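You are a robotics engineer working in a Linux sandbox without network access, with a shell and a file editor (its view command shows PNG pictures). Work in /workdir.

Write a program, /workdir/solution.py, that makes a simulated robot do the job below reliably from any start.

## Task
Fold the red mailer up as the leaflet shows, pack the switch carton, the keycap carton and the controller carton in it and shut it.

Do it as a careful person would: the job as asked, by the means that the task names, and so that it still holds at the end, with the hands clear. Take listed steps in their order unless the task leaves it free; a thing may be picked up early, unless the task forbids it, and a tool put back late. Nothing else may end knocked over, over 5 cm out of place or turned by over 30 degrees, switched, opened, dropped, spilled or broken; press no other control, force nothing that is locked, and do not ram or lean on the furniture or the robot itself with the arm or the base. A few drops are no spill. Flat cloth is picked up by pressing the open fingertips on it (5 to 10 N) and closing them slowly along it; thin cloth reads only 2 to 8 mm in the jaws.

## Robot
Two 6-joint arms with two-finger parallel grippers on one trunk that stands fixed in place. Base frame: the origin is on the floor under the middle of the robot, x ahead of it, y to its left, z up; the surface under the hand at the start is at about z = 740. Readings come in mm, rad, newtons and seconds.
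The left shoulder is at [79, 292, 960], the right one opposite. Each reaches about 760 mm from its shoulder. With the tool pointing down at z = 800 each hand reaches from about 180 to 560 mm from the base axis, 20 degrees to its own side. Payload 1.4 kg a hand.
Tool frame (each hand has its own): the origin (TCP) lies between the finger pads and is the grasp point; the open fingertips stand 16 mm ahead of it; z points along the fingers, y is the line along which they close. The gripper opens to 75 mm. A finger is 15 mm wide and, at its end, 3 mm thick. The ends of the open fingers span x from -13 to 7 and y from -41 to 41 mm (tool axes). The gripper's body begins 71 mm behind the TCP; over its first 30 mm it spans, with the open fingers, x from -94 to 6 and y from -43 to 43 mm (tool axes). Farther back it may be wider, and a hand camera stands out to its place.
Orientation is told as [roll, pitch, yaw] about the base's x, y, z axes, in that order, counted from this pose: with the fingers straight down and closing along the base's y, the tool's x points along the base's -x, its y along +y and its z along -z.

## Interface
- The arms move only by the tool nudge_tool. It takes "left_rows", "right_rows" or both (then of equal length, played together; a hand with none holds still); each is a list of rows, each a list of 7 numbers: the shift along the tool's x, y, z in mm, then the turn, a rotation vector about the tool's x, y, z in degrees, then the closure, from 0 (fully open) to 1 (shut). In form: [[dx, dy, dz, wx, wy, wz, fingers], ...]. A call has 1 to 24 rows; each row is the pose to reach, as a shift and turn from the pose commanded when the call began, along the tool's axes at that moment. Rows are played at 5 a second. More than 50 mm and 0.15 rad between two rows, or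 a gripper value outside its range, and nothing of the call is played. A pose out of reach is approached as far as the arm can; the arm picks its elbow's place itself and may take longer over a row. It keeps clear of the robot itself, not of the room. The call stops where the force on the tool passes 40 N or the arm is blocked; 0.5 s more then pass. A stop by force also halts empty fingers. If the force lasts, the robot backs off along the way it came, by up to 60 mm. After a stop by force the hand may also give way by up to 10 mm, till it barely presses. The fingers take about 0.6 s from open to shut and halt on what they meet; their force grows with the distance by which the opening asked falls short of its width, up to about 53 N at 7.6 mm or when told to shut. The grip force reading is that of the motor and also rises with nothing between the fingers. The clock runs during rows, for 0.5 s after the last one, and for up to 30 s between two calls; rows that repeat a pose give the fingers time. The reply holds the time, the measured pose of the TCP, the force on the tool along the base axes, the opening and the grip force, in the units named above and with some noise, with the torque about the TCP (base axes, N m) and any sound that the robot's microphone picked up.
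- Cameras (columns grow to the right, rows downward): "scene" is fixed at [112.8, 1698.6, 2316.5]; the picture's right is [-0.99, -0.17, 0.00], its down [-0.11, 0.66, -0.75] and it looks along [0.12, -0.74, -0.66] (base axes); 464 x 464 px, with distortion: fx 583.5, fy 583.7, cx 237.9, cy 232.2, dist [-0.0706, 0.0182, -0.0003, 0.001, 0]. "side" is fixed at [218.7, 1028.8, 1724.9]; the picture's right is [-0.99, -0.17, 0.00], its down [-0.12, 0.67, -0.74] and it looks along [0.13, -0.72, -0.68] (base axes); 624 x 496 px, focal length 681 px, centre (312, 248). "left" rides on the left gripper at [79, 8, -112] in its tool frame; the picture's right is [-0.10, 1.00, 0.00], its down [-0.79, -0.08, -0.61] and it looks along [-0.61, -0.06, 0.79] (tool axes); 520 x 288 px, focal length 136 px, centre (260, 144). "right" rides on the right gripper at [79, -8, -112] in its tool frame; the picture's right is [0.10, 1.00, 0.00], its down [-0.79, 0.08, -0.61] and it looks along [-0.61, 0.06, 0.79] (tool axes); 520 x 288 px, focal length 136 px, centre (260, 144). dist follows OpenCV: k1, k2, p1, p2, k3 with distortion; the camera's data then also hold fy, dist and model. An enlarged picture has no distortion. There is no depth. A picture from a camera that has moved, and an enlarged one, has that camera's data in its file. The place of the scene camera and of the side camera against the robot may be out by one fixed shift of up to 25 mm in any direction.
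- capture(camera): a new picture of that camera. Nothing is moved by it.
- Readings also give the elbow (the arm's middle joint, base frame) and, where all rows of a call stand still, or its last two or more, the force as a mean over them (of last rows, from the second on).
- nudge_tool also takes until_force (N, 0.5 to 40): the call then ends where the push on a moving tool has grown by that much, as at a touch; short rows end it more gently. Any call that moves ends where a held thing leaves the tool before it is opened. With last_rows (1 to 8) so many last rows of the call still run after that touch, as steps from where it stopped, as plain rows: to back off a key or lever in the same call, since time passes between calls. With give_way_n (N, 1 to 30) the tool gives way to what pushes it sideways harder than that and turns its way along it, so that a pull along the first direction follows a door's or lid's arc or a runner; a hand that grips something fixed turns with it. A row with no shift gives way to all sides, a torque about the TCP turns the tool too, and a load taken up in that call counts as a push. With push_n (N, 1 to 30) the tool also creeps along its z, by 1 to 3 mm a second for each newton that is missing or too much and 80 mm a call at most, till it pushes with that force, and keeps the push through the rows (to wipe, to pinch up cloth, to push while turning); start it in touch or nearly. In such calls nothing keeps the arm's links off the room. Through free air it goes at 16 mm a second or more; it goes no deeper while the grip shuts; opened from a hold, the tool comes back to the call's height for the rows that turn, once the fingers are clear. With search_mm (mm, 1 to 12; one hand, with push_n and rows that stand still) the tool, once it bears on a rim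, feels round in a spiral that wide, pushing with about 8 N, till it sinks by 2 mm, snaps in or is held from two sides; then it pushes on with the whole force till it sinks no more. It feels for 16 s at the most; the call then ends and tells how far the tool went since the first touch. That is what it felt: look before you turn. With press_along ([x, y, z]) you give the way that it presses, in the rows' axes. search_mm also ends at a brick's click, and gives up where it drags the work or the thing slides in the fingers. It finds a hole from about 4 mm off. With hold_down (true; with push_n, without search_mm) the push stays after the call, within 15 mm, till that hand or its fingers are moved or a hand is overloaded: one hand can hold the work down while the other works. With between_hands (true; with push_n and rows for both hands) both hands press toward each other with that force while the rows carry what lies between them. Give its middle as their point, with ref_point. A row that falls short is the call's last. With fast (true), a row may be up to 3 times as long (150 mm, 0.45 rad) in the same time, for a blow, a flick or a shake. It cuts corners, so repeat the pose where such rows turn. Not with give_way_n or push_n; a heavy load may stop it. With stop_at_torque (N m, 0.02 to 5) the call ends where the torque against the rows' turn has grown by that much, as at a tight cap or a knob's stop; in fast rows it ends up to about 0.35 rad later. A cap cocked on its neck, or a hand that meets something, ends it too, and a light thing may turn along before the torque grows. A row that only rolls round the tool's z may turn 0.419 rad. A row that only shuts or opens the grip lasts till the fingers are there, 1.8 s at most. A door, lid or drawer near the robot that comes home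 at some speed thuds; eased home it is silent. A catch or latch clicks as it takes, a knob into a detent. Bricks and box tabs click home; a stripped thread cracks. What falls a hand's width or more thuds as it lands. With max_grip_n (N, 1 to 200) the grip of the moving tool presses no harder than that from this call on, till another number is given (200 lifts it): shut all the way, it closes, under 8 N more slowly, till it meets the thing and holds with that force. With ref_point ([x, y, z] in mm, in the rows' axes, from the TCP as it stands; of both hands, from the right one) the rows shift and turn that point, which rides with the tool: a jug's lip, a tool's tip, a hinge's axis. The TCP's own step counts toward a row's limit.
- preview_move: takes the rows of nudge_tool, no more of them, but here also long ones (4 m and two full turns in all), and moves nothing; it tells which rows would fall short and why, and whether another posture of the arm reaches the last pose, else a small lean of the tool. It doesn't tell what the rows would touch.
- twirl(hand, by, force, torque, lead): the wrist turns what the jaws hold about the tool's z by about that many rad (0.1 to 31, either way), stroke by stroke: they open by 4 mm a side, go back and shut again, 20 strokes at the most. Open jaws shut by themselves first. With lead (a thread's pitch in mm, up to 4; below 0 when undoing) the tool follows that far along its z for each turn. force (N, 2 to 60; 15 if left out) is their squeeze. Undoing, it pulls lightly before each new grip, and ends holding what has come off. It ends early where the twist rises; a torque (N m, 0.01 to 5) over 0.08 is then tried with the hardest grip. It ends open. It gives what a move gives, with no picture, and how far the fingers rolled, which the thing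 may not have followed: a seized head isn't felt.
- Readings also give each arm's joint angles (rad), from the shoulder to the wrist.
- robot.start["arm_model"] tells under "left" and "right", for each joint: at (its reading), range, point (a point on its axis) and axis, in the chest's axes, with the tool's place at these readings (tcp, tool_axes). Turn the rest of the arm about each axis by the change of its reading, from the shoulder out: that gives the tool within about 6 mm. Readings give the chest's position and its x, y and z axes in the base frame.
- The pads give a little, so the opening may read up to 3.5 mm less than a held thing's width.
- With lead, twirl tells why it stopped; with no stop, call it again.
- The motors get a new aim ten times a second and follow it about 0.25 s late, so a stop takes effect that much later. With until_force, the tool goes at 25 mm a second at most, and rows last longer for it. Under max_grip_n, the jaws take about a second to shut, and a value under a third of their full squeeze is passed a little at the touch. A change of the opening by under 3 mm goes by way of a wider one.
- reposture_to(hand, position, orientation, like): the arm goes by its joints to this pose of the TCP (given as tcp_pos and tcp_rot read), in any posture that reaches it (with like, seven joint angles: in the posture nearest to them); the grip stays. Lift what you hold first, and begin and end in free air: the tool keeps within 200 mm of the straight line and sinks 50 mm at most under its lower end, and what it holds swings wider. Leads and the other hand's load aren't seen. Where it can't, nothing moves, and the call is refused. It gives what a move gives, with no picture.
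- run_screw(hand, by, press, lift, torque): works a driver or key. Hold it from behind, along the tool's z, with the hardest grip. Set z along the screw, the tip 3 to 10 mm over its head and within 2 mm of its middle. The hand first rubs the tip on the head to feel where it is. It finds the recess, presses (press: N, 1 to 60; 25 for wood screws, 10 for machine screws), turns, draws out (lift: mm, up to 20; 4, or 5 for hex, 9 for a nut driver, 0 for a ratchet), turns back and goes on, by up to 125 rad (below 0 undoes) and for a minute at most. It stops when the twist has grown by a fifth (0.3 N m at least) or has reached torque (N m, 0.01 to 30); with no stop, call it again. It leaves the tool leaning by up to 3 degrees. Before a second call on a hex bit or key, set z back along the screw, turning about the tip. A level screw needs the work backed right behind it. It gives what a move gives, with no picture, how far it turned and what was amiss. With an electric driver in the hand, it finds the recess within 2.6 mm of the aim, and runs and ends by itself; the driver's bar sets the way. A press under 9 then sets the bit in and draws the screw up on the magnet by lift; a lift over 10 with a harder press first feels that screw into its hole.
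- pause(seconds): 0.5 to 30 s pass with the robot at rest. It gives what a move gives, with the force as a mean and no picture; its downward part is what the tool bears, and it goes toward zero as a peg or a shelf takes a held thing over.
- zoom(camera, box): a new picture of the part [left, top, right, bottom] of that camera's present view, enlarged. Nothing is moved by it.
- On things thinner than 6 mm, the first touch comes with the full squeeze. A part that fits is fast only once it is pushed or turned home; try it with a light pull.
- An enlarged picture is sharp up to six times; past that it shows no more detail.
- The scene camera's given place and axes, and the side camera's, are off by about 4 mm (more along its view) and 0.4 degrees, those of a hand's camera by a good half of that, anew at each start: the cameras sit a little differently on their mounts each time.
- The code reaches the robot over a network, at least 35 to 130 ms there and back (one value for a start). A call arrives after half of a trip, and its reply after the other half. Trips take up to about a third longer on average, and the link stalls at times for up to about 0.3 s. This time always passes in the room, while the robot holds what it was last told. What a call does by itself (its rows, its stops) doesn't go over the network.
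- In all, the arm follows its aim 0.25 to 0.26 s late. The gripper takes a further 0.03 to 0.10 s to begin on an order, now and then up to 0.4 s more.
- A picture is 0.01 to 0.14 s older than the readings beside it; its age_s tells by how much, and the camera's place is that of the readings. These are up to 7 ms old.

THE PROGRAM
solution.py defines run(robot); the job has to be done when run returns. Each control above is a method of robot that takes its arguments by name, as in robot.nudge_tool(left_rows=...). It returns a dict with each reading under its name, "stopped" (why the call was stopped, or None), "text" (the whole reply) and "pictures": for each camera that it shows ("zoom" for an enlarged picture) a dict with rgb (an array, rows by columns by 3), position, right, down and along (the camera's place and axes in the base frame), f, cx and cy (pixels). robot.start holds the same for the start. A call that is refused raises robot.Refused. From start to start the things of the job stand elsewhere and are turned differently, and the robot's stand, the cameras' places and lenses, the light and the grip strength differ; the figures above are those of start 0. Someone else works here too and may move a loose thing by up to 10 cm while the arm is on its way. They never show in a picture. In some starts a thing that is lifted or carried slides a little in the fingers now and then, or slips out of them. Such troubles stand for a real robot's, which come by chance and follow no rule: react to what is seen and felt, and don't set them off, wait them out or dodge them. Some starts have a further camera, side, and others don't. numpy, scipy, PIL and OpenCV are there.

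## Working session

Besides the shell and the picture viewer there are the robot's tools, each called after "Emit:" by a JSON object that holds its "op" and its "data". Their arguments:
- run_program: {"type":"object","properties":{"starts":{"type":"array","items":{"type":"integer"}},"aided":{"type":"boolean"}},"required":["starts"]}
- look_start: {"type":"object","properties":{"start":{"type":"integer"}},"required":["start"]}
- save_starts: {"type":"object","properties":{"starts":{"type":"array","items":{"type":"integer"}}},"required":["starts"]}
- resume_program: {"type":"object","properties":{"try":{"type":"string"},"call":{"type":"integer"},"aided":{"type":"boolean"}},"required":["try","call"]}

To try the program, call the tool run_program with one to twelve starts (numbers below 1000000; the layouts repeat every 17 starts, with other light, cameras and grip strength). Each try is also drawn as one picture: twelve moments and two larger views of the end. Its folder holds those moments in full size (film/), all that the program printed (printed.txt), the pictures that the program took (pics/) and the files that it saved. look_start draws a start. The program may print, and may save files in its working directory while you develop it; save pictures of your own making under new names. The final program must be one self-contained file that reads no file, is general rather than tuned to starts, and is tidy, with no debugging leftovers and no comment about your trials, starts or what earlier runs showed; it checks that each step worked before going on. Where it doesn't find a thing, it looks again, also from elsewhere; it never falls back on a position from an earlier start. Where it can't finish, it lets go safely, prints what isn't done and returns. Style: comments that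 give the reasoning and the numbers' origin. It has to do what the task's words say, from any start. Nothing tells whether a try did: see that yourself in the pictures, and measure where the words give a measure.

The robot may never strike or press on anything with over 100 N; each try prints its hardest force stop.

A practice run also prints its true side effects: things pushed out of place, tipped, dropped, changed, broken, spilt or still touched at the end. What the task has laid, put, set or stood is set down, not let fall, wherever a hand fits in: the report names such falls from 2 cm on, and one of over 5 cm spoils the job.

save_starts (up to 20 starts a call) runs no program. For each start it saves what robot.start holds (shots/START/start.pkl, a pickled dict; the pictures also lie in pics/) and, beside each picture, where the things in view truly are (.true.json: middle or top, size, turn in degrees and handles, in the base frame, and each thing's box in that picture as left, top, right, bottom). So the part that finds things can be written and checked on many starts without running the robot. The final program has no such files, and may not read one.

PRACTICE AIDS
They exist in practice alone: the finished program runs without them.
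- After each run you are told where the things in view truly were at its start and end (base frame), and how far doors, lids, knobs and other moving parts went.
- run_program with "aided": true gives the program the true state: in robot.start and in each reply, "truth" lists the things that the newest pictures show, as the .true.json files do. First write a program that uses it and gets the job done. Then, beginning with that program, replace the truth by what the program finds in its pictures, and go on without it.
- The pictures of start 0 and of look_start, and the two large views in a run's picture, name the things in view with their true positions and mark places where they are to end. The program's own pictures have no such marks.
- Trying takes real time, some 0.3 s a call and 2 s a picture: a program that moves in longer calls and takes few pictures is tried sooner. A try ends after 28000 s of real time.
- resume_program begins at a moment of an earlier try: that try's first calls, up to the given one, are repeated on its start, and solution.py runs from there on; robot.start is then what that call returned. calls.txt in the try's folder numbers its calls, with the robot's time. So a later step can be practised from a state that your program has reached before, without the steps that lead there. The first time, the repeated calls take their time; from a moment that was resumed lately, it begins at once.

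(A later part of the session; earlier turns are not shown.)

```bash
cd /workdir; cat src/a_base.py src/b_arm.py
```

```text
"""Fold the red mailer, pack the three cartons in it and shut it.

The mailer is a roll-end tray with a hinged lid. The program keeps a model of it (its place on the
table and the angle of every crease), fits that model to the pictures of the two hand cameras before
and after each step, and repeats a step whose result it does not see. The arms are soft, so every
waypoint names the force that the finger is to exert there and the command is laid beyond the
waypoint by as much as the joints give under that force.

Units are mm, N and N mm; angles are degrees, except joint angles and rotation vectors (rad).
"""
from collections import namedtuple
from contextlib import suppress
from copy import copy
from functools import partial
from itertools import product

import cv2
import numpy as np
from scipy.optimize import least_squares
from scipy.spatial.transform import Rotation

HANDS = ('left', 'right')
OTHER = {'left': 'right', 'right': 'left'}
SIDE = {'left': -1, 'right': 1}
TABLE = 740.0
ZERO = np.zeros(3)


class Trouble(Exception):
    """A move or a step did not go as planned."""


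# ---------------------------------------------------------------------------------------- geometry

def sin(degrees):
    return np.sin(np.radians(degrees))


def cos(degrees):
    return np.cos(np.radians(degrees))


def unit(v):
    return np.asarray(v, float) / np.linalg.norm(v)


def rotation(vector):
    return cv2.Rodrigues(np.asarray(vector, float))[0]


def rotation_vector(R):
    return Rotation.from_matrix(R).as_rotvec()


def rx(degrees):
    return rotation([np.radians(degrees), 0, 0])


def ry(degrees):
    return rotation([0, np.radians(degrees), 0])


def rz(degrees):
    return rotation([0, 0, np.radians(degrees)])


def pose(place=ZERO, R=np.eye(3)):
    T = np.eye(4)
    T[:3, :3], T[:3, 3] = R, place
    return T


def inv(T):
    return pose(-T[:3, :3].T @ T[:3, 3], T[:3, :3].T)


def apply(T, points):
    return np.asarray(points, float) @ T[:3, :3].T + T[:3, 3]


def about(point, R):
    """The turn R about an axis through a point."""
    return pose(point - R @ point, R)


def twist(x):
    return pose(x[:3], rotation(x[3:]))


def difference(A, B):
    """Shift and rotation vector that lead from pose B to pose A."""
    return np.r_[A[:3, 3] - B[:3, 3], rotation_vector(A[:3, :3] @ B[:3, :3].T)]


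def blend(A, B, share):
    step = share * difference(B, A)
    return pose(A[:3, 3] + step[:3], rotation(step[3:]) @ A[:3, :3])


def on_table(x, y, yaw):
    return pose([x, y, TABLE], rz(yaw))


def yaw_of(T):
    return np.degrees(np.arctan2(T[1, 0], T[0, 0]))


def wrapped(degrees):
    return (degrees + 180) % 360 - 180


# -------------------------------------------------------------------------------------------- arms

TOOL_DOWN = np.diag([-1.0, 1.0, -1.0])      # the attitude from which the readings count
TIP = np.array([1.0, 0.0, 16.0])            # middle of the shut fingers' flat end, tool frame
FULL_GAP = 75.0
JOINTS = [0, 1, 3, 4, 5, 6]                 # the third joint of the readings never moves
# Measured on the arms: how far friction leaves each joint behind its command (rad), and the
# joints' spring rates (N m per rad).
STICK = np.array([0.003, 0.0065, 0.005, 0.004, 0.004, 0.004])
SPRING = np.array([80.0, 80.0, 80.0, 10.0, 10.0, 10.0])
# An arm's errors, as their usual value and spread: for each joint an offset, a bend per N m of
# weight and a backlash; then the tool's pose on the wrist and the arm's pose on the trunk.
ERROR_MEAN = np.r_[np.zeros(6), 0, 0.001, 0, 0.006, 0.006, 0, 0, 0, 0, [0.001] * 3, np.zeros(12)]
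ERROR_SPREAD = np.r_[np.radians([0.5, 0.7, 0.7, 1.4, 1.4, 1.4]), 0.0005, 0.001, 0.001, 0.004, 0.004, 0.003,
                     [0.001] * 6, [0.7] * 3, np.radians([0.25] * 3), [2.0] * 3, np.radians([0.7, 0.7, 0.2])]
BACKLASH_TORQUE = np.array([1, 1, 1, 0.05, 0.03, 0.01])     # N m that take a joint's play up


def read_pose(reply, hand):
    return pose(reply[hand + '_tcp_pos'], Rotation.from_euler('xyz', reply[hand + '_tcp_rot']).as_matrix() @ TOOL_DOWN)


def camera_pose(picture):
    axes = np.c_[picture['right'], picture['down'], picture['along']]
    return pose(picture['position'], Rotation.from_matrix(axes).as_matrix())


class Chain:
    """The joints of one arm as robot.start describes them."""

    def __init__(self, model, chest):
        self.at = np.array(model['at'])[JOINTS]
        self.low, self.high = np.array(model['range'])[JOINTS].T
        self.points = np.array(model['point'])[JOINTS] + chest
        self.axes = np.array([unit(a) for a in np.array(model['axis'])[JOINTS]])
        self.tool = pose(model['tcp'] + chest, Rotation.from_matrix(np.transpose(model['tool_axes'])).as_matrix())

    def forward(self, q):
        """The tool's pose, its Jacobian and the places of the joints."""
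        R, shift, places, axes = np.eye(3), ZERO, np.zeros((6, 3)), np.zeros((6, 3))
        for i in range(6):
            places[i], axes[i] = R @ self.points[i] + shift, R @ self.axes[i]
            R = R @ rotation(self.axes[i] * (q[i] - self.at[i]))
            shift = places[i] - R @ self.points[i]
        T = pose(shift, R) @ self.tool
        return T, np.r_[np.cross(axes, T[:3, 3] - places).T, axes.T], places

    def inverse(self, T, q):
        """The joint angles near q for a tool pose, and by how much they miss it (1 rad as 200 mm)."""
        weight = np.array([1, 1, 1, 200, 200, 200.0])
        for _ in range(40):
            reached, J, _ = self.forward(q)
            miss, J = difference(T, reached) * weight, J * weight[:, None]
            if np.linalg.norm(miss) < 0.05:
                break
            step = np.linalg.solve(J.T @ J + 25 * np.eye(6), J.T @ miss)
            q = np.clip(q + step * min(1, 0.4 / np.abs(step).max()), self.low, self.high)
        return q, np.linalg.norm(miss)


class Arm:
    """Where a soft arm truly is for its readings, and what to command to bring it somewhere."""

    def __init__(self, hand, start):
        self.chain = Chain(start['arm_model'][hand], np.array(start['chest position']))
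        self.errors = ERROR_MEAN
        self.q = self.chain.at
        self.camera = inv(read_pose(start, hand)) @ camera_pose(start['pictures'][hand])
        self.gap = FULL_GAP
        self.settle(read_pose(start, hand))

    def settle(self, command):
        """Take the present pose as the aim, as the robot does after a stop."""
        self.command, self.aim, self.load = command, self.true_pose(), np.zeros(6)
        self.q_aim, self.trailing = self.q, np.zeros(6)

    def weight_torque(self, q):
        """N m on each joint, for upper arm, forearm, wrist and gripper of 1.5, 1, 0.8 and 0.9 kg."""
        T, J, at = self.chain.forward(q)
        links = ((1, 1.5, (at[1] + at[2]) / 2), (2, 1.0, (at[2] + at[3]) / 2),
                 (3, 0.8, at[4]), (5, 0.9, (2 * at[5] + T[:3, 3]) / 3))
        return np.array([sum(kg * np.cross(middle - at[i], [0, 0, -0.00981]) @ J[3:, i]
                             for joint, kg, middle in links if joint >= i) for i in range(6)])

    @staticmethod
    def bend(errors, torque):
        return errors[:6] + errors[6:12] * torque + errors[12:18] * np.tanh(torque / BACKLASH_TORQUE)

    def mount(self, errors):
        return pose(self.chain.points[0]) @ twist(errors[24:]) @ pose(-self.chain.points[0])

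    def pose_with(self, errors, q, torque):
        return self.mount(errors) @ self.chain.forward(q + self.bend(errors, torque))[0] @ twist(errors[18:24])

    def true_pose(self, q=None):
        q = self.q if q is None else q
        return self.pose_with(self.errors, q, self.weight_torque(q))

    def tip(self):
        return apply(self.true_pose(), TIP)

    def readings_for(self, T, near):
        wanted = inv(self.mount(self.errors)) @ T @ inv(twist(self.errors[18:24]))
        q, miss = self.chain.inverse(wanted, near + self.errors[:6])
        return q - self.bend(self.errors, self.weight_torque(q)), miss

    def plan(self, T, load):
        """The command that brings the tool truly to T while it exerts a force and a moment at TIP."""
        q, miss = self.readings_for(T, self.q_aim)
        if miss > 2:
            raise Trouble('a pose is out of reach')
        tool, J, _ = self.chain.forward(q)
        at_tip = np.r_[J[:3] + np.cross(J[3:].T, tool[:3, :3] @ TIP).T, J[3:]]
        self.trailing = np.clip(self.trailing + (q - self.q_aim) / 0.004, -1, 1)
        self.aim, self.load, self.q_aim = T, load, q
        self.command = self.chain.forward(q + at_tip.T @ load / 1000 / SPRING + STICK * self.trailing)[0]
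        return self.command


# A waypoint: the tool's point `part` goes to `place` with the attitude `turn` and exerts `force`
# there; `gap` is the opening (None: as before) and `also` holds further pairs of force and part.
# Waypoints are written for the right hand in the mailer's frame and mirrored for the left hand.
Way = namedtuple('Way', 'place turn force part gap also', defaults=(ZERO, TIP, None, ()))
Row = namedtuple('Row', 'pose load gap')
# The frame of a mailer that lies square in front of the robot, with its origin under the trunk.
AHEAD = on_table(0, 0, -90)


def held(lean=0, pitch=0, yaw=0):
    """The right hand's attitude. All 0: fingers down, their wide back toward the lid, closing along u.

    lean tips the wrist outward, pitch tips it toward the robot, yaw turns the fingers' back inward.
    """
    return ry(lean) @ rx(pitch) @ rz(yaw) @ np.array([[0, -1, 0], [-1, 0, 0], [0, 0, -1.0]])


def shifted(way, shift, force=ZERO):
    return way._replace(place=np.add(way.place, shift), force=force, also=())


class Rig:
    """The robot, and what is known of the things in front of it."""

    def __init__(self, robot):
        self.robot = robot
        self.arm = {hand: Arm(hand, robot.start) for hand in HANDS}
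        self.box = AHEAD        # the mailer's frame
        self.fold = {}          # crease angles; those not named are flat
        self.cartons = {}       # name -> pose of each carton that is not packed yet
        self.carrying = None    # how the carton in the fingers was taken
        self.shots = []         # the pictures of the last look
        self.clicked = False
        self.read(robot.start)

    def read(self, reply):
        if 'left_tcp_pos' in reply:
            self.reply = reply
            for hand, arm in self.arm.items():
                arm.q = np.array(reply[hand + '_joint angles'])[JOINTS]
        self.clicked |= 'click' in reply['text']
        return reply

    def call(self, control, **arguments):
        try:
            return self.read(getattr(self.robot, control)(**arguments))
        except self.robot.Refused as refusal:
            raise Trouble(f'{control} was refused: {refusal}') from refusal

    def width(self, hand):
        return self.reply[hand + '_gripper_width']

    def off_aim(self, hand):
        return self.arm[hand].tip() - apply(self.arm[hand].aim, TIP)

    def resolve(self, hand, way, frame=None):
        """A waypoint as the TCP's pose in the base frame and the force and moment at TIP."""
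        frame = self.box if frame is None else frame
        M, Y = frame[:3, :3] @ np.diag([SIDE[hand], 1, 1]), np.diag([1, SIDE[hand], 1])
        R = M @ way.turn @ Y
        load = sum(np.r_[M @ force, np.cross(R @ Y @ (part - TIP), M @ force)]
                   for force, part in ((way.force, way.part), *way.also))
        return Row(pose(frame[:3, 3] + M @ way.place - R @ Y @ way.part, R), load, way.gap)

    def legs(self, hand, ways, frame=None):
        """For each waypoint the rows that lead to it: 35 mm, 0.11 rad, 3 N or 12 mm of opening a row."""
        arm = self.arm[hand]
        last, legs = Row(arm.aim, arm.load, arm.gap), []
        for way in ways:
            goal = way if isinstance(way, Row) else self.resolve(hand, way, frame)
            goal = goal._replace(gap=last.gap if goal.gap is None else goal.gap)
            step = difference(goal.pose, last.pose)
            effort = np.linalg.norm((goal.load - last.load) * [1, 1, 0.6, 0.005, 0.005, 0.005])
            count = int(np.ceil(max(1, np.linalg.norm(step[:3]) / 35 + effort / 3,
                                    np.linalg.norm(step[3:]) / 0.11 + effort / 4, abs(goal.gap - last.gap) / 12)))
            legs.append([Row(blend(last.pose, goal.pose, s), last.load + s * (goal.load - last.load),
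                             last.gap + s * (goal.gap - last.gap)) for s in np.arange(1, count + 1) / count])
            last = goal
        return legs

    def move(self, hand, *ways, **options):
        self.move_both({hand: ways}, **options)

    def mirror(self, *ways, **options):
        self.move_both({hand: ways for hand in HANDS}, **options)

    def move_both(self, ways, frame=None, in_step=False, **options):
        """Each hand follows its waypoints; in step, they pass each pair of them at the same moment."""
        legs = {hand: self.legs(hand, ways[hand], frame) for hand in ways}
        if in_step:
            counts = [max(map(len, pair)) for pair in zip(*legs.values())]
            legs = {hand: [[leg[-(-(i + 1) * len(leg) // n) - 1] for i in range(n)] for leg, n in zip(legs[hand], counts)]
                    for hand in legs}
        self.play({hand: sum(legs[hand], []) for hand in legs}, **options)

    def swing(self, hand, way, frame=None):
        """Go through free air by the joints; near the end of the reach a straight line may leave it."""
        arm, goal = self.arm[hand], self.resolve(hand, way, frame)
        turns = arm.readings_for(goal.pose, arm.chain.at)[0] - arm.q_aim
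        shares = np.linspace(0, 1, 2 + int(np.abs(turns).max() / 0.1))[1:-1]
        self.move(hand, *[goal._replace(pose=arm.true_pose(arm.q_aim + s * turns)) for s in shares], goal, goal)

    def grip(self, hands, gap, force=200, rows=4):
        """Set the opening where the hands stand; the squeeze stays limited to `force` from here on."""
        self.play({hand: [Row(self.arm[hand].aim, self.arm[hand].load, gap)] * rows for hand in hands}, max_grip_n=force)

    def play(self, paths, **options):
        """Send rows to the robot. They are all planned first, so nothing moves if one is out of reach."""
        arms = {hand: copy(self.arm[hand]) for hand in paths}
        steps = []
        for i in range(max(map(len, paths.values()))):
            rows = {hand: path[min(i, len(path) - 1)] for hand, path in paths.items()}
            before = {hand: arm.command for hand, arm in arms.items()}
            jumps = np.array([difference(arm.plan(*rows[hand][:2]), before[hand]) for hand, arm in arms.items()])
            parts = 1 + int((np.linalg.norm(jumps.reshape(-1, 2, 3), axis=2) / [49, 0.147]).max())    # a row's limits
            steps += [{hand: (blend(before[hand], arm.command, (k + 1) / parts), rows[hand].gap)
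                       for hand, arm in arms.items()} for k in range(parts)]
        for first in range(0, len(steps), 24):
            self.send(steps[first:first + 24], options)
        for hand, arm in arms.items():
            arm.q, arm.gap = self.arm[hand].q, paths[hand][-1].gap
            self.arm[hand] = arm

    def send(self, steps, options):
        arguments = {}
        for hand in steps[0]:
            moves = [(inv(self.arm[hand].command) @ step[hand][0], step[hand][1]) for step in steps]
            arguments[hand + '_rows'] = [np.r_[T[:3, 3], np.degrees(rotation_vector(T[:3, :3])),
                                               np.clip(1 - gap / FULL_GAP, 0, 1)].tolist() for T, gap in moves]
        reply = self.call('nudge_tool', **arguments, **options)
        for hand, (command, gap) in steps[-1].items():
            self.arm[hand].command, self.arm[hand].gap = command, gap
        if reply['stopped'] or 'out of reach' in reply['text']:
            for hand, arm in self.arm.items():
                arm.settle(read_pose(reply, hand))
            raise Trouble(reply['stopped'] or 'a hand fell short of its pose')

    def resync(self, hand):
        """Rows count from the robot's own command, which a stop leaves some millimetres from the
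        readings. A move to an absolute pose makes that command known again."""
        command = self.arm[hand].command
        self.call('reposture_to', hand=hand, position=command[:3, 3].tolist(), like=list(self.reply[hand + '_joint angles']),
                  orientation=Rotation.from_matrix(command[:3, :3] @ TOOL_DOWN).as_euler('xyz').tolist())

    def wait(self, seconds):
        self.call('pause', seconds=seconds)

    def shot(self, hand, box=None):
        """A picture from a hand's camera, or an enlarged part of it."""
        if box is None:
            picture = self.call('capture', camera=hand)['pictures'][hand]
        else:
            picture = self.call('zoom', camera=hand, box=box)['pictures']['zoom']
        return Shot(picture, self.arm[hand].true_pose() @ self.arm[hand].camera)
```

```bash
cd /workdir; cat src/c_model.py src/d_see.py src/e_cal.py
```

```text
# -------------------------------------------------------------------------------------- the mailer
# The mailer's frame: origin on the table under the middle of the base, u to the right, v toward
# the lid, z up. The outlines are those of the flat blank, measured in pictures of it.

CARD = 3.0      # thickness; the creases lie in the middle of it
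# A panel hangs on its parent by a crease through `at`, square to the direction `out`.
Panel = namedtuple('Panel', 'parent at out outline')


def panels():
    def symmetric(half):
        return half + [(-u, v) for u, v in half[::-1]]

    def flipped(points, along_u, along_v=1):
        return [(u * along_u, v * along_v) for u, v in points][::along_u * along_v]

    table = {
        'base': (None, None, None, symmetric([(93, -51.5), (93, 51.5)])),
        'front': ('base', (0, -51.5), (0, -1),
                  symmetric([(0, -98.6), (5.6, -100), (9.6, -104), (11, -109.4), (90, -109.4), (90, -51.5)])),
        'back': ('base', (0, 51.5), (0, 1), symmetric([(90, 51.5), (90, 110)])),
        'lid': ('back', (0, 110), (0, 1), symmetric([(82.3, 110), (82.3, 209.6)])),
        'tuck': ('lid', (0, 209.6), (0, 1),
                 symmetric([(77.3, 209.6), (77.3, 240), (75.6, 248.3), (70.8, 255.3), (63.8, 259.9), (55.5, 261.6)]))}
    ear = [(90, 55), (133, 55), (137.4, 59.3), (137.4, 91.7), (112.8, 105.9), (90, 107.4)]
    for hand, s in SIDE.items():
        for name, parent, u, outline in (
                ('outer', 'base', 93, flipped([(93, -51.5), (99, -53), (151.3, -53), (151.3, 53), (99, 53), (93, 51.5)], s)),
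                ('top', hand + ' outer', 151.3, flipped([(151.3, -48.9), (158.1, -48.7), (158.1, 48.7), (151.3, 48.9)], s)),
                ('inner', hand + ' top', 158.1, flipped([(158.1, -48.7), (214, -45.5), (214, 45.5), (158.1, 48.7)], s)),
                ('front ear', 'front', 90, flipped(ear, s, -1)),
                ('back ear', 'back', 90, flipped(ear, s)),
                ('wing', 'lid', 82.3, flipped([(82.3, 113.4), (90.4, 114.2), (97.5, 117.3), (104.9, 122.4), (115, 132.1),
                                               (123, 142.5), (131, 155), (131, 186), (82.3, 203.2)], s))):
            table[f'{hand} {name}'] = (parent, (u * s, 0), (s, 0), outline)
    return {name: Panel(*entry[:3], np.array([(u, v, 0.0) for u, v in entry[3]])) for name, entry in table.items()}


PANELS = panels()


def crease(name):
    """A point of a crease and its axis, in the flat blank."""
    panel = PANELS[name]
    return np.array([*panel.at, CARD / 2]), np.array([panel.out[1], -panel.out[0], 0.0])


def panel_poses(fold):
    """For each panel, what takes its points from the flat blank to the folded mailer."""
    poses = {'base': np.eye(4)}
    for name, panel in list(PANELS.items())[1:]:
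        point, axis = crease(name)
        poses[name] = poses[panel.parent] @ about(point, rotation(axis * np.radians(fold.get(name, 0))))
    return poses


def carried_by(name):
    return [name] + [moved for child, panel in PANELS.items() if panel.parent == name for moved in carried_by(child)]


def rim_points(spacing=4):
    """Points along all outlines: the number of their panel, their place and the outward direction."""
    points = []
    for index, panel in enumerate(PANELS.values()):
        for a, b in zip(panel.outline, np.roll(panel.outline, -1, 0)):
            count = int(np.linalg.norm(b - a) / spacing)
            points += [(index, a + (b - a) * (i + 0.5) / count, np.cross(unit(b - a), [0, 0, 1])) for i in range(count)]
    return map(np.array, zip(*points))


RIM_PANEL, RIM, RIM_OUT = rim_points()
RIM_MOVED_BY = {name: np.isin(np.array(list(PANELS))[RIM_PANEL], carried_by(name)) for name in PANELS}


def place_rim(poses, points):
    T = np.array(list(poses))[RIM_PANEL]
    return np.einsum('nij,nj->ni', T[:, :3, :3], points) + T[:, :3, 3]


# ------------------------------------------------------------------------------ seeing the mailer

class Shot:
    """A picture, the pose of its camera, and which of its pixels show the red card."""

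    def __init__(self, picture, camera):
        self.lens = {key: picture[key] for key in ('f', 'fy', 'cx', 'cy', 'dist') if key in picture}
        self.rgb, self.camera = picture['rgb'].astype('f4'), camera
        self.size = np.array(self.rgb.shape[1::-1])
        R, G, B = cv2.GaussianBlur(self.rgb, (0, 0), 0.6).transpose(2, 0, 1)
        # Ratios of colours hold in any light. The black fingers are neither card nor background:
        # they may hide either, and background has to be brighter than the card's green to count.
        self.card = (R - G > 0.38 * R) & (R - G > 10) & (B > 0.6 * G) & (B < 1.6 * G + 5)
        self.background = (R - G < 0.25 * R) & (G > 1.15 * (np.median(G[self.card]) if self.card.any() else 40))
        self.vote = self.card.astype('f4') - self.background

    def pixel(self, X):
        """Where points in the camera's frame lie in the picture."""
        x, y = np.moveaxis(X[..., :2] / np.maximum(X[..., 2:], 1e-3), -1, 0)
        lens = self.lens
        if 'dist' in lens:
            k1, k2, p1, p2, k3 = lens['dist']
            r = np.minimum(x * x + y * y, 6)
            x, y = x * k + 2 * p1 * x * y + p2 * (r + 2 * x * x), y * k + p1 * (r + 2 * y * y) + 2 * p2 * x * y
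        return np.stack([x * lens['f'] + lens['cx'], y * lens.get('fy', lens['f']) + lens['cy']], -1) - 0.5

    def at(self, image, points):
        """An image's values at a two-dimensional array of points in the base frame."""
        return sample(image, self.pixel(apply(inv(self.camera), points)))


def sample(image, xy):
    """An image's values between its pixels; 0 outside of it."""
    return cv2.remap(image.astype('f4'), np.clip(xy, -9, 9999).astype('f4'), None, cv2.INTER_LINEAR)


def seen_faces(view, fold):
    """The panels' poses in a camera, each moved to the face of the card that the camera sees."""
    poses = [view @ T for T in panel_poses(fold).values()]
    return [T @ pose([0, 0, CARD * (-T[:3, 2] @ T[:3, 3] > CARD / 2)]) for T in poses]


def silhouette(shot, faces):
    mask = np.zeros(shot.card.shape, 'u1')
    X = place_rim(faces, RIM)
    xy = np.round(shot.pixel(X).clip(-9999, 9999) * 16).astype('i4')
    for index in np.unique(RIM_PANEL[X[:, 2] > 10]):
        cv2.fillPoly(mask, [xy[(RIM_PANEL == index) & (X[:, 2] > 10)]], 1, shift=4)
    return cv2.morphologyEx(mask, cv2.MORPH_CLOSE, np.ones((3, 3), 'u1'))


def overlap(shots, box, fold):
    """Card pixels that the model covers less the background pixels that it covers."""
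    return sum(shot.vote[silhouette(shot, seen_faces(inv(shot.camera) @ box, fold)) > 0].sum() for shot in shots)


def mismatch(shots, box, fold):
    """The share of the mailer's picture that the model gets wrong by more than a pixel or two."""
    wrong = area = 0
    for shot in shots:
        mask = silhouette(shot, seen_faces(inv(shot.camera) @ box, fold))
        # Cut edges, print on the lid and cartons in the tray are gaps in the red, and no mismatch.
        margin = np.ones((5, 5), 'u1')
        bridged = cv2.morphologyEx(shot.card.astype('u1'), cv2.MORPH_CLOSE, margin)
        outlines = cv2.findContours(bridged, cv2.RETR_EXTERNAL, cv2.CHAIN_APPROX_SIMPLE)[0]
        filled = cv2.drawContours(np.zeros_like(mask), outlines, -1, 1, -1)
        patches = cv2.connectedComponents(filled)[1]
        card = np.isin(patches, patches[(mask & filled) > 0])
        wrong += (card & ~cv2.dilate(mask, margin).astype(bool)).sum()
        wrong += (shot.background & ~card & cv2.erode(mask, margin).astype(bool)).sum()
        area += (card & (mask > 0)).sum()
    return (wrong + 50) / (area + 50)


def search_box(shots, box, fold, span, turn):
    """The pose within a span (mm) and a turn of `box` that puts most of the model's points on card."""
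    points = place_rim(panel_poses(fold).values(), RIM - np.resize([3, 12, 22], (len(RIM), 1)) * RIM_OUT)[::5]
    x, y, yaw = *box[:2, 3], yaw_of(box)
    step, swing = min(20, span / 3), min(8, turn / 2)
    for _ in range(3):
        shifts = np.array([(x + dx, y + dy, TABLE) for dx, dy in product(np.arange(-span, span + 0.1, step), repeat=2)])
        yaws = yaw + np.arange(-turn, turn + 0.1, swing)
        votes = [cv2.GaussianBlur(shot.vote, (0, 0), 0.5 + step / 6) for shot in shots]
        scores = np.array([sum(shot.at(vote, shifts[:, None] + points @ rz(angle).T).sum(1)
                               for shot, vote in zip(shots, votes)) for angle in yaws])
        best_yaw, best_shift = np.unravel_index(scores.argmax(), scores.shape)
        x, y, yaw = *shifts[best_shift, :2], yaws[best_yaw]
        span, turn, step, swing = step, swing, step / 3, swing / 3
    return on_table(x, y, yaw)


def edge_offsets(shot, view, fold, reach):
    """The model's outline points: their numbers, places in the camera, picture normals, and how many
    pixels farther out the edge of the card is seen."""
    faces = seen_faces(view, fold)
    X = place_rim(faces, RIM)
    xy = shot.pixel(X)
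    along = shot.pixel(place_rim(faces, RIM + np.cross(RIM_OUT, [0, 0, 1]))) - xy
    outward = shot.pixel(place_rim(faces, RIM + RIM_OUT)) - xy
    normal = along[:, ::-1] * [1, -1] / (np.linalg.norm(along, axis=1)[:, None] + 1e-9)
    normal *= np.sign((normal * outward).sum(1))[:, None]
    inside = sample(silhouette(shot, faces), xy[:, None] + np.array([-4, -2, 2, 3.5, 5, 7])[:, None] * normal[:, None]) > 0.5
    used = np.flatnonzero((X[:, 2] > 20) & (xy > 3).all(1) & (xy < shot.size - 4).all(1)
                          & inside[:, :2].all(1) & ~inside[:, 2:].any(1))
    if not len(used):
        return used, X[used], normal[used], np.zeros(0)
    # Along each normal, in half pixels: the steepest fall of redness with card before it and
    # background behind it, nearer ones preferred.
    offsets = np.arange(-reach - 6, reach + 8.1, 0.5)
    line = xy[used, None] + offsets[:, None] * normal[used, None]
    red = sample(shot.rgb[..., 0] - shot.rgb[..., 1], line)
    card, background = sample(shot.card, line) > 0.5, sample(shot.background, line) > 0.5
    k = np.arange(12, len(offsets) - 16)
    fall = red[:, k - 2] + red[:, k - 1] - red[:, k + 1] - red[:, k + 2]
    is_edge = card[:, k - 5] & ~card[:, k + 5] & (background[:, k + 8] | background[:, k + 15])
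    score = fall * is_edge * (1 - 0.5 * np.abs(offsets[k]) / reach)
    around = np.clip(score.argmax(1)[:, None] + np.arange(-3, 4), 0, len(k) - 1)
    fall = np.take_along_axis(fall, around, 1)
    weight = np.maximum(fall - 0.3 * fall[:, 3:4], 0)
    found = (weight * offsets[k][around]).sum(1) / (weight.sum(1) + 1e-9)
    good = score.max(1) > 5
    return used[good], X[used[good]], normal[used[good]], found[good]


Fit = namedtuple('Fit', 'box fold cameras points scatter covariance')


def fit_edges(shots, box, fold, doubt, box_doubt=(50, 0.5), camera_doubt=(0.7, 0.003), reaches=(10, 6, 4, 3, 2, 2)):
    """Fit the model's outline to the card's edges. `doubt` names creases and how far each may be
    off; the other two tell that (mm, rad) for the mailer's pose and for the cameras."""
    fold, cameras = {**dict.fromkeys(doubt, 0.0), **fold}, [shot.camera for shot in shots]
    own = 3 + len(doubt)
    spread = np.r_[box_doubt[0], box_doubt, np.radians(list(doubt.values())), np.tile(np.repeat(camera_doubt, 3), len(shots))]
    total = np.zeros(len(spread))
    for reach in reaches:
        poses, slopes, offsets = panel_poses(fold), [], []
        for i, (shot, camera) in enumerate(zip(shots, cameras)):
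            view = inv(camera) @ box
            used, X, normal, found = edge_offsets(shot, view, fold, reach)
            per_mm = shot.lens['f'] * np.c_[normal / X[:, 2:], -(normal * X[:, :2]).sum(1) / X[:, 2] ** 2]
            J = np.zeros((len(used), len(spread)))
            J[:, :2] = per_mm @ view[:3, :2]
            J[:, 2] = (np.cross(view[:3, 2], X - view[:3, 3]) * per_mm).sum(1)
            for j, name in enumerate(doubt):
                (point, axis), T = crease(name), view @ poses[name]
                J[:, 3 + j] = (np.cross(T[:3, :3] @ axis, X - apply(T, point)) * per_mm).sum(1) * RIM_MOVED_BY[name][used]
            J[:, own + 6 * i:own + 6 * i + 6] = -np.c_[per_mm, np.cross(X, per_mm)]
            slopes.append(J)
            offsets.append(found)
        J, found = np.vstack(slopes), np.concatenate(offsets)
        if len(found) < 20:
            return Fit(box, fold, cameras, 0, np.inf, np.diag(spread ** 2))
        step = np.zeros(len(spread))
        for tolerance in (reach, reach / 2, reach / 4, max(0.3, reach / 6)):      # false edges lose weight
            weight = 4 / reach ** 2 / (1 + ((found - J @ step) / tolerance) ** 2)
            covariance = np.linalg.inv(J.T @ (J * weight[:, None]) + np.diag(spread ** -2))
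            step = covariance @ (J.T @ (weight * found) - total / spread ** 2)
        total += step
        box = box @ pose([*step[:2], 0], rotation([0, 0, step[2]]))
        fold.update({name: fold[name] + np.degrees(turn) for name, turn in zip(doubt, step[3:])})
        cameras = [camera @ twist(step[own + 6 * i:own + 6 * i + 6]) for i, camera in enumerate(cameras)]
    left = np.abs(found - J @ step)
    return Fit(box, fold, cameras, int((left < 1).sum()), np.median(left), covariance)


# ------------------------------------------------------------------------------------- calibration
# The readings are off by some millimetres and degrees, and folding needs about a millimetre. The
# flat blank is a large target of known shape: seen from several postures it gives each arm's errors.

# (u, x, z) of the fingertips and (lean, pitch, yaw): postures like those of the work itself.
CALIBRATION_VIEWS = (((150, 300, 110), (10, 0, 20)), ((140, 270, 80), (30, 0, 90)), ((150, 390, 70), (35, 17, 90)),
                     ((190, 440, 110), (60, 0, 80)), ((170, 410, 60), (52, 26, 0)), ((170, 380, 70), (40, 0, -55)),
                     ((150, 470, 80), (8, 28, -10)), ((240, 380, 150), (10, 15, 0)))
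ANYWHERE = on_table(360, 0, 0), {}, 200, 180      # a search for the flat blank over all that the hands reach
FINGER_CORNERS = np.array([[7.3, -38.6, 13], [7.3, 38.6, 13]])      # the open fingers' topmost points in a picture


def centre_camera(rig, hand):
    """Correct the camera's place on the hand by where it sees the open fingertips."""
    arm, shot = rig.arm[hand], rig.shot(hand, [205, 105, 315, 165])
    red = cv2.GaussianBlur(shot.rgb[..., 0], (0, 0), 1)     # table and card are both bright in red

    def expected(shift):
        return shot.pixel(apply(inv(arm.camera), FINGER_CORNERS + shift))

    seen = []
    for x, y in expected(ZERO).astype(int):
        left, top = max(0, x - 45), max(0, y - 45)
        window = red[top:y + 60, left:x + 45]
        dark = window < (np.median(window[:12]) + np.percentile(window[-30:], 15)) / 2
        count, labels, sizes, _ = cv2.connectedComponentsWithStats(dark.astype('u1'))
        if count < 2:
            return False
        rows, columns = np.nonzero(labels == 1 + sizes[1:, cv2.CC_STAT_AREA].argmax())
        seen.append([left + columns[rows <= rows.min() + 3].mean(), top + rows.min() - 0.5])
    fit = least_squares(lambda shift: (expected(shift) - seen).ravel(), ZERO)
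    if np.abs(fit.x).max() > 8 or np.abs(fit.fun).max() > 4:
        return False
    arm.camera = pose(-fit.x) @ arm.camera
    return True


# The arm's readings and weight torques, the camera's pose against the blank, and what turns an error
# of that pose into multiples of its spread.
View = namedtuple('View', 'hand q torque camera weight')


def view_blank(rig, hand):
    """See the flat blank where it was last seen or else anywhere before the robot. None if it fails."""
    arm, shot = rig.arm[hand], rig.shot(hand)
    read = shot.camera
    for search in ((rig.box, {}, 30, 8), ANYWHERE):
        shot.camera = read
        guess = search_box([shot], *search)
        fit = fit_edges([shot], guess, {}, {}, (0.01, 1e-5), (30, 0.1), (24, 16, 12, 8, 5, 3, 2, 2, 2))
        shot.camera = fit.cameras[0]
        if fit.points > 60 and fit.scatter < 0.3 and mismatch([shot], fit.box, {}) < 0.04:
            rig.box = guess
            # On top of the fit's own spread, an arm repeats itself to 0.5 mm and 0.002 rad.
            covariance = fit.covariance[3:, 3:] + np.diag(np.repeat([0.5, 0.002], 3) ** 2)
            return View(hand, arm.q, arm.weight_torque(arm.q), inv(fit.box) @ shot.camera,
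                        np.linalg.inv(np.linalg.cholesky(covariance)))
    return None


def solve_errors(rig, views):
    """Fit both arms' errors and the blank's pose to the views; tell how far each view is off."""
    count = len(ERROR_MEAN)

    def unpack(x):
        errors = {hand: ERROR_MEAN + ERROR_SPREAD * x[i * count:(i + 1) * count] for i, hand in enumerate(HANDS)}
        return errors, rig.box @ pose([*x[-3:-1], 0], rz(x[-1]))

    def misses(x):
        errors, box = unpack(x)
        cameras = [rig.arm[v.hand].pose_with(errors[v.hand], v.q, v.torque) @ rig.arm[v.hand].camera for v in views]
        return np.concatenate([x[:-3]] + [view.weight @ difference(inv(box @ view.camera) @ camera, np.eye(4))
                                          for view, camera in zip(views, cameras)])

    fit = least_squares(misses, np.zeros(2 * count + 3), method='lm', ftol=1e-3)
    return (*unpack(fit.x), np.linalg.norm(fit.fun[2 * count:].reshape(-1, 6), axis=1))


def calibrate(rig):
    """Find the flat blank and, from it, the errors of both arms."""
    views, centred = [], set()
    rig.box = search_box([rig.shot(hand) for hand in HANDS], *ANYWHERE)
    rig.mirror(Way((200, 300, 190), held(), gap=FULL_GAP), frame=AHEAD)
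    for place, attitude in CALIBRATION_VIEWS:
        way = Way(place, held(*attitude))
        rig.move_both({hand: [way._replace(gap=0 if hand in centred else FULL_GAP), way] for hand in HANDS}, AHEAD)
        centred |= {hand for hand in HANDS if hand not in centred and centre_camera(rig, hand)}
        views += filter(None, [view_blank(rig, hand) for hand in HANDS])
    # Views that disagree with the rest are dropped one by one.
    while len(centred) == 2 and all(sum(view.hand == hand for view in views) >= 6 for hand in HANDS):
        errors, box, off = solve_errors(rig, views)
        if off.max() < 5:
            rig.box = box
            for hand, arm in rig.arm.items():
                arm.errors = errors[hand]
                arm.aim = arm.true_pose(arm.q_aim)
            return
        views.pop(off.argmax())
    raise Trouble('the flat mailer was not seen well enough')
```

```bash
cd /workdir; cat src/f_look.py src/g_cartons.py
```

```text
# ------------------------------------------------------------------------- looking and common moves

# From beside the mailer the fingers hide nothing of it. From there, though, the front wall and its
# ears stand before other card; from farther back they show against the table.
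BESIDE = Way((240, -20, 150), held(10, 15), gap=0)
FARTHER_BACK = Way((200, 90, 80), held(20, 0, 55), gap=0)
WALL_TOP = (90, -20, 62)       # a firm place on a finished side wall
FINGER_END = np.array([[x, y, 16.0] for x in (-4, 6) for y in (-2.2, 2.2)])


def lookout_frame(rig):
    return on_table(np.clip(rig.box[0, 3], 310, 430), np.clip(rig.box[1, 3], -50, 50), -90)


def scan_creases(shots, box, fold, ranges):
    """Try each of the named creases through its range and keep the angle that covers the card best."""
    fold = dict(fold)
    for name, (low, high) in 2 * list(ranges.items()):
        angles = [fold.get(name, 0), *np.arange(low, high + 1, 8.0)]
        scores = np.array([overlap(shots, box, {**fold, name: angle}) for angle in angles])
        if scores.max() > scores[0] + 120:
            fold[name] = angles[scores.argmax()]
    return fold


def fit_mailer(shots, box, fold, ranges):
    """The mailer's pose and angles near the expected ones, or else within 12 cm; and their mismatch."""
    best = np.inf, box, fold
    doubt = {name: 8 if name in ranges else 2.5 for name in PANELS if name in ranges or fold.get(name, 0) > 3}
    for span, turn in ((24, 6), (120, 32)):
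        fit = fit_edges(shots, search_box(shots, box, fold, span, turn), fold, doubt)
        for _ in range(2):
            angles = scan_creases(shots, fit.box, fit.fold, ranges)
            if angles == fit.fold:
                break
            fit = fit_edges(shots, search_box(shots, fit.box, angles, 9, 3), angles, doubt)
        wrong = mismatch(shots, fit.box, fit.fold)
        if wrong < best[0]:
            best = wrong, fit.box, fit.fold
        if wrong < 0.02:
            break
    return best


def shots_from(rig, way, frame):
    rig.mirror(way, way, frame=frame)
    return [rig.shot(hand) for hand in HANDS]


def look(rig, ranges):
    """Stand back and bring the model up to date; `ranges` bounds the creases that may have changed."""
    frame = lookout_frame(rig)
    if 'back' in rig.fold:      # any jolt moves the standing lid
        ranges = {**{name: rig.fold.get(name, 0) + np.array([-16, 16]) for name in ('back', 'lid')}, **ranges}
    rig.shots = shots_from(rig, BESIDE, frame)
    if 'front' in ranges:
        rig.shots += shots_from(rig, FARTHER_BACK, frame)
        rig.mirror(BESIDE, frame=frame)
    wrong, box, fold = fit_mailer(rig.shots, rig.box, rig.fold, ranges)
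    if wrong > 0.06:
        # Look again from above and let every crease that has been worked take any angle.
        rig.shots += shots_from(rig, shifted(BESIDE, (-20, -30, 60)), frame)
        rig.mirror(BESIDE, frame=frame)
        every = {**dict.fromkeys(rig.fold, (0, 104)), **ranges}
        second = fit_mailer(rig.shots, box, fold, every)
        if second[0] < 0.6 * wrong:
            (wrong, box, fold), ranges = second, every
    if wrong > 0.15:
        raise Trouble('the mailer does not look as expected')
    rig.box = box
    rig.fold.update({name: fold[name] for name in ranges})


def withdraw(rig):
    """After a mishap: let go and back out along the fingers. The hand that pinches thin card
    goes last, so that the mailer does not come along with the other one."""
    for hand in sorted(HANDS, key=rig.width, reverse=True):
        gap = min(rig.width(hand) + 30, FULL_GAP) if rig.width(hand) > 1.5 else 0
        here = Row(rig.arm[hand].true_pose(), np.zeros(6), gap)
        for rows in ([here] * 4, [here._replace(pose=here.pose @ pose([0, 0, -80]))]):
            with suppress(Trouble):     # the swing below starts from wherever the hand has got to
                rig.move(hand, *rows, max_grip_n=200)
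    for hand in HANDS:
        rig.swing(hand, BESIDE._replace(gap=None), lookout_frame(rig))
        rig.resync(hand)


def on_panel(fold, name, point):
    return apply(panel_poses(fold)[name], point)


def sole(turn):
    """The lowest corner of the shut fingers."""
    return FINGER_END[(FINGER_END @ turn[2]).argmin()]


def land(place, turn, force, top=25):
    """Set the fingers down gently and press."""
    return ([Way(np.add(place, (0, 0, z)), turn, part=sole(turn), gap=0) for z in (top, 13, 7, 3.5)]
            + [Way(place, turn, (0, 0, -newtons), sole(turn)) for newtons in (min(force, 2), force)])


def pin(place, turn, force):
    """Come in from the side, over the walls, and hold the card down on the table."""
    return [Way(np.add(place, shift), turn, gap=0) for shift in ((25, -10, 105), (8, -4, 45))] + land(place, turn, force)


def unpin(place, turn):
    return [Way(place, turn, (0, 0, -2), sole(turn))] + [Way(np.add(place, shift), turn)
                                                        for shift in ((0, 0, 8), (8, -4, 45), (25, -10, 105))]


def drag(rig, goal):
    """Slide the mailer toward a pose, by 40 degrees at most, under two fingertips.

    They hold on the card only a little better than the card on the table (0.5), so it may take several goes.
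    """
    start, press = rig.box, 8
    askew = wrapped(yaw_of(start) + 90)
    goal = blend(start, goal, 1 / max(1, np.ceil(abs(askew) / 40)))
    down, along, up = {}, {}, {}
    for hand in HANDS:
        mirrored = np.array([SIDE[hand], 1, 1])
        if abs(askew) > 50:
            # 95 mm from its middle the flat blank is whole all round; midway the hands stand side by side.
            spot = rz(np.copysign(20, askew) - askew) @ (mirrored * (95, 0, CARD))
        else:
            spot = mirrored * (WALL_TOP if rig.fold.get(f'{hand} outer', 0) > 80 else (180, 0, CARD))
        path = np.array([mirrored * apply(inv(AHEAD) @ blend(start, goal, s), spot) for s in np.linspace(0, 1, 9)])
        # Near the robot the wrist leans away from it, for the camera's sake; far from it, toward it.
        turn = held(15, np.interp(path[:, 1].min(), [230, 330, 420], [-16, 0, 12]))
        down[hand] = [Way(path[0] + [20, 0, 60], turn), *land(path[0], turn, press)]
        along[hand] = [Way(b, turn, press * (0.52 * unit(b - a + 1e-6) - [0, 0, 1]), sole(turn)) for a, b in zip(path, path[1:])]
        up[hand] = [Way(path[-1] + [0, 0, z], turn) for z in (0, 30)]
    rig.move_both(down, AHEAD)
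    rig.box = goal
    rig.move_both(along, AHEAD, in_step=True)
    rig.move_both(up, AHEAD)


# ------------------------------------------------------------------------------------- the cartons
# A carton's frame is laid like the mailer's: u across it, v along it.

SIZES = {'switch': (38, 80, 19), 'keycap': (40, 80, 16), 'controller': (32, 60, 16)}
# The hand's outermost points (camera, rails, motor) and the corner of the robot's own shelf, with room.
HAND_HULL = np.array([[107, 0, -122], [88, 0, -103], *product((-94, 6), (-43, 43), (-71, -94)), [-74, 0, -160]])
SHELF_X, SHELF_Z = 180, 862
SURVEY_VIEWS = (Way((380, 270, 150), held(), gap=0), Way((330, 480, 130), held(0, 15), gap=0))
# Beside the work and clear of the hands, in easy reach for packing: (x, distance from the middle).
PARKING = list(product((480, 370, 425), (375, 425)))
LOW, HIGH = 26, 76      # how high a carton is carried over the other cartons and over the 62 mm walls
Taken = namedtuple('Taken', 'hand name frame pitch')


def carton_pixels(shot, name, table):
    """Which pixels have a carton's colour, and which tell anything at all (black ones don't).

    Blue against red, as a logarithm and counted from the table's own, is -1.3 for the yellow
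    carton, 1.2 for the blue one and 0.2 for the white one."""
    R, G, B = (np.log(cv2.GaussianBlur(shot.rgb, (0, 0), 0.7) + 3) - table).transpose(2, 0, 1)
    own = {'switch': (B - R < -0.45) & (G - R > -0.4), 'keycap': B - R > 0.55,
           'controller': (B - R > 0.09) & (B - R < 0.5)}[name]
    known = np.maximum(R, B) > -0.85
    return own & known, known


def find_carton(shots, name, middle=(420, 0), reach=(300, 520), mm=2.5):
    """A carton's pose from its patch in a top view, or None. The view is laid at half its height:
    a slanted look then widens the patch alike to both sides."""
    width, length, height = SIZES[name]
    x, y = np.meshgrid(*[centre + np.arange(-half, half, mm) for centre, half in zip(middle, reach)])
    points, votes = np.dstack([x, y, np.full_like(x, TABLE + height / 2)]), 0
    for shot in shots:
        bare = (shot.at(shot.background, points) > 0.9) & (x > 280) & (x < max(560, middle[0] + 60))
        if bare.sum() > 100:
            table = np.log(np.median(shot.at(shot.rgb, points)[bare], 0) + 3)
            own, known = carton_pixels(shot, name, table)
            near = np.linalg.norm(points - shot.camera[:3, 3], axis=2) / 300
            votes = votes + shot.at(2.0 * own - known, points) / near ** 4
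    patches = cv2.morphologyEx(np.atleast_2d(votes > 0).astype('u1'), cv2.MORPH_CLOSE, np.ones((int(8 / mm) | 1,) * 2, 'u1'))
    patches = cv2.morphologyEx(patches, cv2.MORPH_OPEN, np.ones((int(5 / mm) | 1,) * 2, 'u1'))
    best, found = 0.75, None
    for outline in cv2.findContours(patches, cv2.RETR_EXTERNAL, cv2.CHAIN_APPROX_NONE)[0]:
        centre, sides, angle = cv2.minAreaRect(outline)
        if min(sides) > 2:
            size = (np.sort(sides) + 1) * mm
            unlike = np.abs(np.log(size / (width, length))).sum() + 1 - cv2.contourArea(outline) / np.prod(sides)
            if unlike < best:
                best, found = unlike, on_table(x[0, 0] + mm * centre[0], y[0, 0] + mm * centre[1], angle + 90 * (sides[0] > sides[1]))
    return found


def survey(rig, names):
    """Look over the table, from more and more places, till these cartons are found."""
    shots = []
    for way, frame in ((BESIDE, lookout_frame(rig)), *product(SURVEY_VIEWS, [AHEAD])):
        shots += shots_from(rig, way, frame)
        found = {name: find_carton(shots, name) for name in names}
        if all(carton is not None for carton in found.values()):
            rig.cartons.update(found)
            return
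    raise Trouble('a carton is not to be seen')


def usable(rig, hand, way, frame):
    """Whether a waypoint is in reach, with the elbow bent, the joints off their limits and the hand off the shelf."""
    arm, T = rig.arm[hand], rig.resolve(hand, way, frame).pose
    hull = apply(T, HAND_HULL)
    if ((hull[:, 0] < SHELF_X) & (hull[:, 2] < SHELF_Z)).any():
        return False
    q, miss = arm.readings_for(T, arm.chain.at)
    return miss < 1 and np.minimum(q - arm.chain.low, arm.chain.high - q).min() > 0.1 and q[2] > 0.35


def grip_on(pitch, lean=0, above=0, gap=None):
    """The fingers across a carton, their ends 4 mm over the table. Pitched fingers are set back so
    that they cross the middle of its sides; leaning ones are raised for the lower finger's sake."""
    return Way((0, -26 * sin(pitch), 4 + 22 * sin(abs(lean)) + above), held(lean, pitch), gap=gap)


def choose_grip(rig, hand, carton, pitches, leans=(0,)):
    """The most upright way to take a carton: its frame (either end ahead), the pitch and the lean."""
    frames = sorted((carton, carton @ pose(R=rz(180))), key=lambda frame: -frame[0, 1])
    for lean, pitch, frame in product(leans, pitches, frames):
        if all(usable(rig, hand, grip_on(pitch, lean, above), frame) for above in (60, 0)):
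            return frame, pitch, lean
    return None


def hand_for(place):
    return 'left' if place[1, 3] > 0 else 'right'


def pick(rig, name, pitches, leans=(0,)):
    """Take a carton up, with a close look just before."""
    width = SIZES[name][0]
    for _ in range(5):
        if name not in rig.cartons:
            survey(rig, [name])
        hand = hand_for(rig.cartons[name])
        choice = choose_grip(rig, hand, rig.cartons[name], pitches, leans)
        if choice is None:
            raise Trouble(f'the {name} carton lies out of reach')
        frame, pitch, lean = choice
        rig.swing(hand, grip_on(pitch, lean, 60, FULL_GAP), frame)
        seen = find_carton([rig.shot(hand, [160, 10, 360, 170])], name, frame[:2, 3], (90, 90), 1)
        del rig.cartons[name]
        if seen is None:
            continue
        rig.cartons[name] = seen
        seen = seen @ pose(R=rz(180 * (seen[:3, 0] @ frame[:3, 0] < 0)))
        if np.linalg.norm((seen - frame)[:2, 3]) > 25 or abs(wrapped(yaw_of(seen) - yaw_of(frame))) > 15:
            continue
        rig.move(hand, *[grip_on(pitch, lean, above, width + 24) for above in (28, 12, 0, 0)], frame=seen)
        rig.grip([hand], 0, 20)
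        if 12 < rig.width(hand) < width + 6:
            rig.carrying = Taken(hand, name, seen, pitch)
            rig.move(hand, grip_on(pitch, lean, LOW), frame=seen)
            return rig.carrying
        rig.grip([hand], FULL_GAP)
        rig.move(hand, grip_on(pitch, lean, 60), frame=seen)
    raise Trouble(f'the {name} carton could not be picked up')


def check_held(rig):
    if rig.width(rig.carrying.hand) < 12:
        raise Trouble(f'the {rig.carrying.name} carton slipped out')


def set_down(rig, spot):
    hand, name, _, pitch = rig.carrying
    rig.move(hand, *[grip_on(pitch, 0, above) for above in (LOW, 8, 1, 0)], frame=spot)
    check_held(rig)
    rig.grip([hand], rig.width(hand) + 16)
    rig.cartons[name], rig.carrying = spot, None
    rig.move(hand, grip_on(pitch, 0, 30), grip_on(pitch, 0, 60), frame=spot)


def put_back(rig):
    """After a mishap with a carton: set it down where it was taken or, if it is lost, forget where that was."""
    hand, name, frame, pitch = rig.carrying
    try:
        rig.grip([hand], 0, 20)     # a stop halts the fingers, so they may stand open round nothing
        check_held(rig)
        rise = pose([0, 0, max(0, TABLE + HIGH + 4 - rig.arm[hand].tip()[2])])
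        rig.move(hand, Row(rise @ rig.arm[hand].true_pose(), np.zeros(6), None), grip_on(pitch, 0, HIGH), frame=frame)
        rig.resync(hand)
        set_down(rig, frame)
    except Trouble as trouble:
        print(f'While putting the {name} carton back: {trouble}')
        del rig.cartons[name]
        rig.carrying = None


def footprint(name, carton):
    width, length, _ = SIZES[name]
    return apply(carton, [(u * width, v * length, 0) for u, v in product((-0.5, 0, 0.5), np.linspace(-0.5, 0.5, 5))])


def parked(rig, name):
    carton = rig.cartons.get(name, AHEAD)
    return 355 < carton[0, 3] < 500 and 360 < abs(carton[1, 3]) < 440 and abs(carton[0, 1]) > cos(20)


def park(rig, name):
    """Move a carton out of the way of the folding, to the first place that leaves room for the fingers."""
    hand, _, _, pitch = pick(rig, name, (0, 12, 25, 37, 46), (0, 7, -7, 13, -13))
    others = np.vstack([apply(rig.box, place_rim(panel_poses(rig.fold).values(), RIM))]
                       + [footprint(other, carton) for other, carton in rig.cartons.items() if other != name])

    def room(spot):
        gaps = np.linalg.norm(footprint(name, spot)[:, None, :2] - others[:, :2], axis=2)
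        return min(gaps.min(), 25) if usable(rig, hand, grip_on(pitch, 0, 60), spot) else -1

    set_down(rig, max((on_table(x, -SIDE[hand] * y, -90) for x, y in PARKING), key=room))
```

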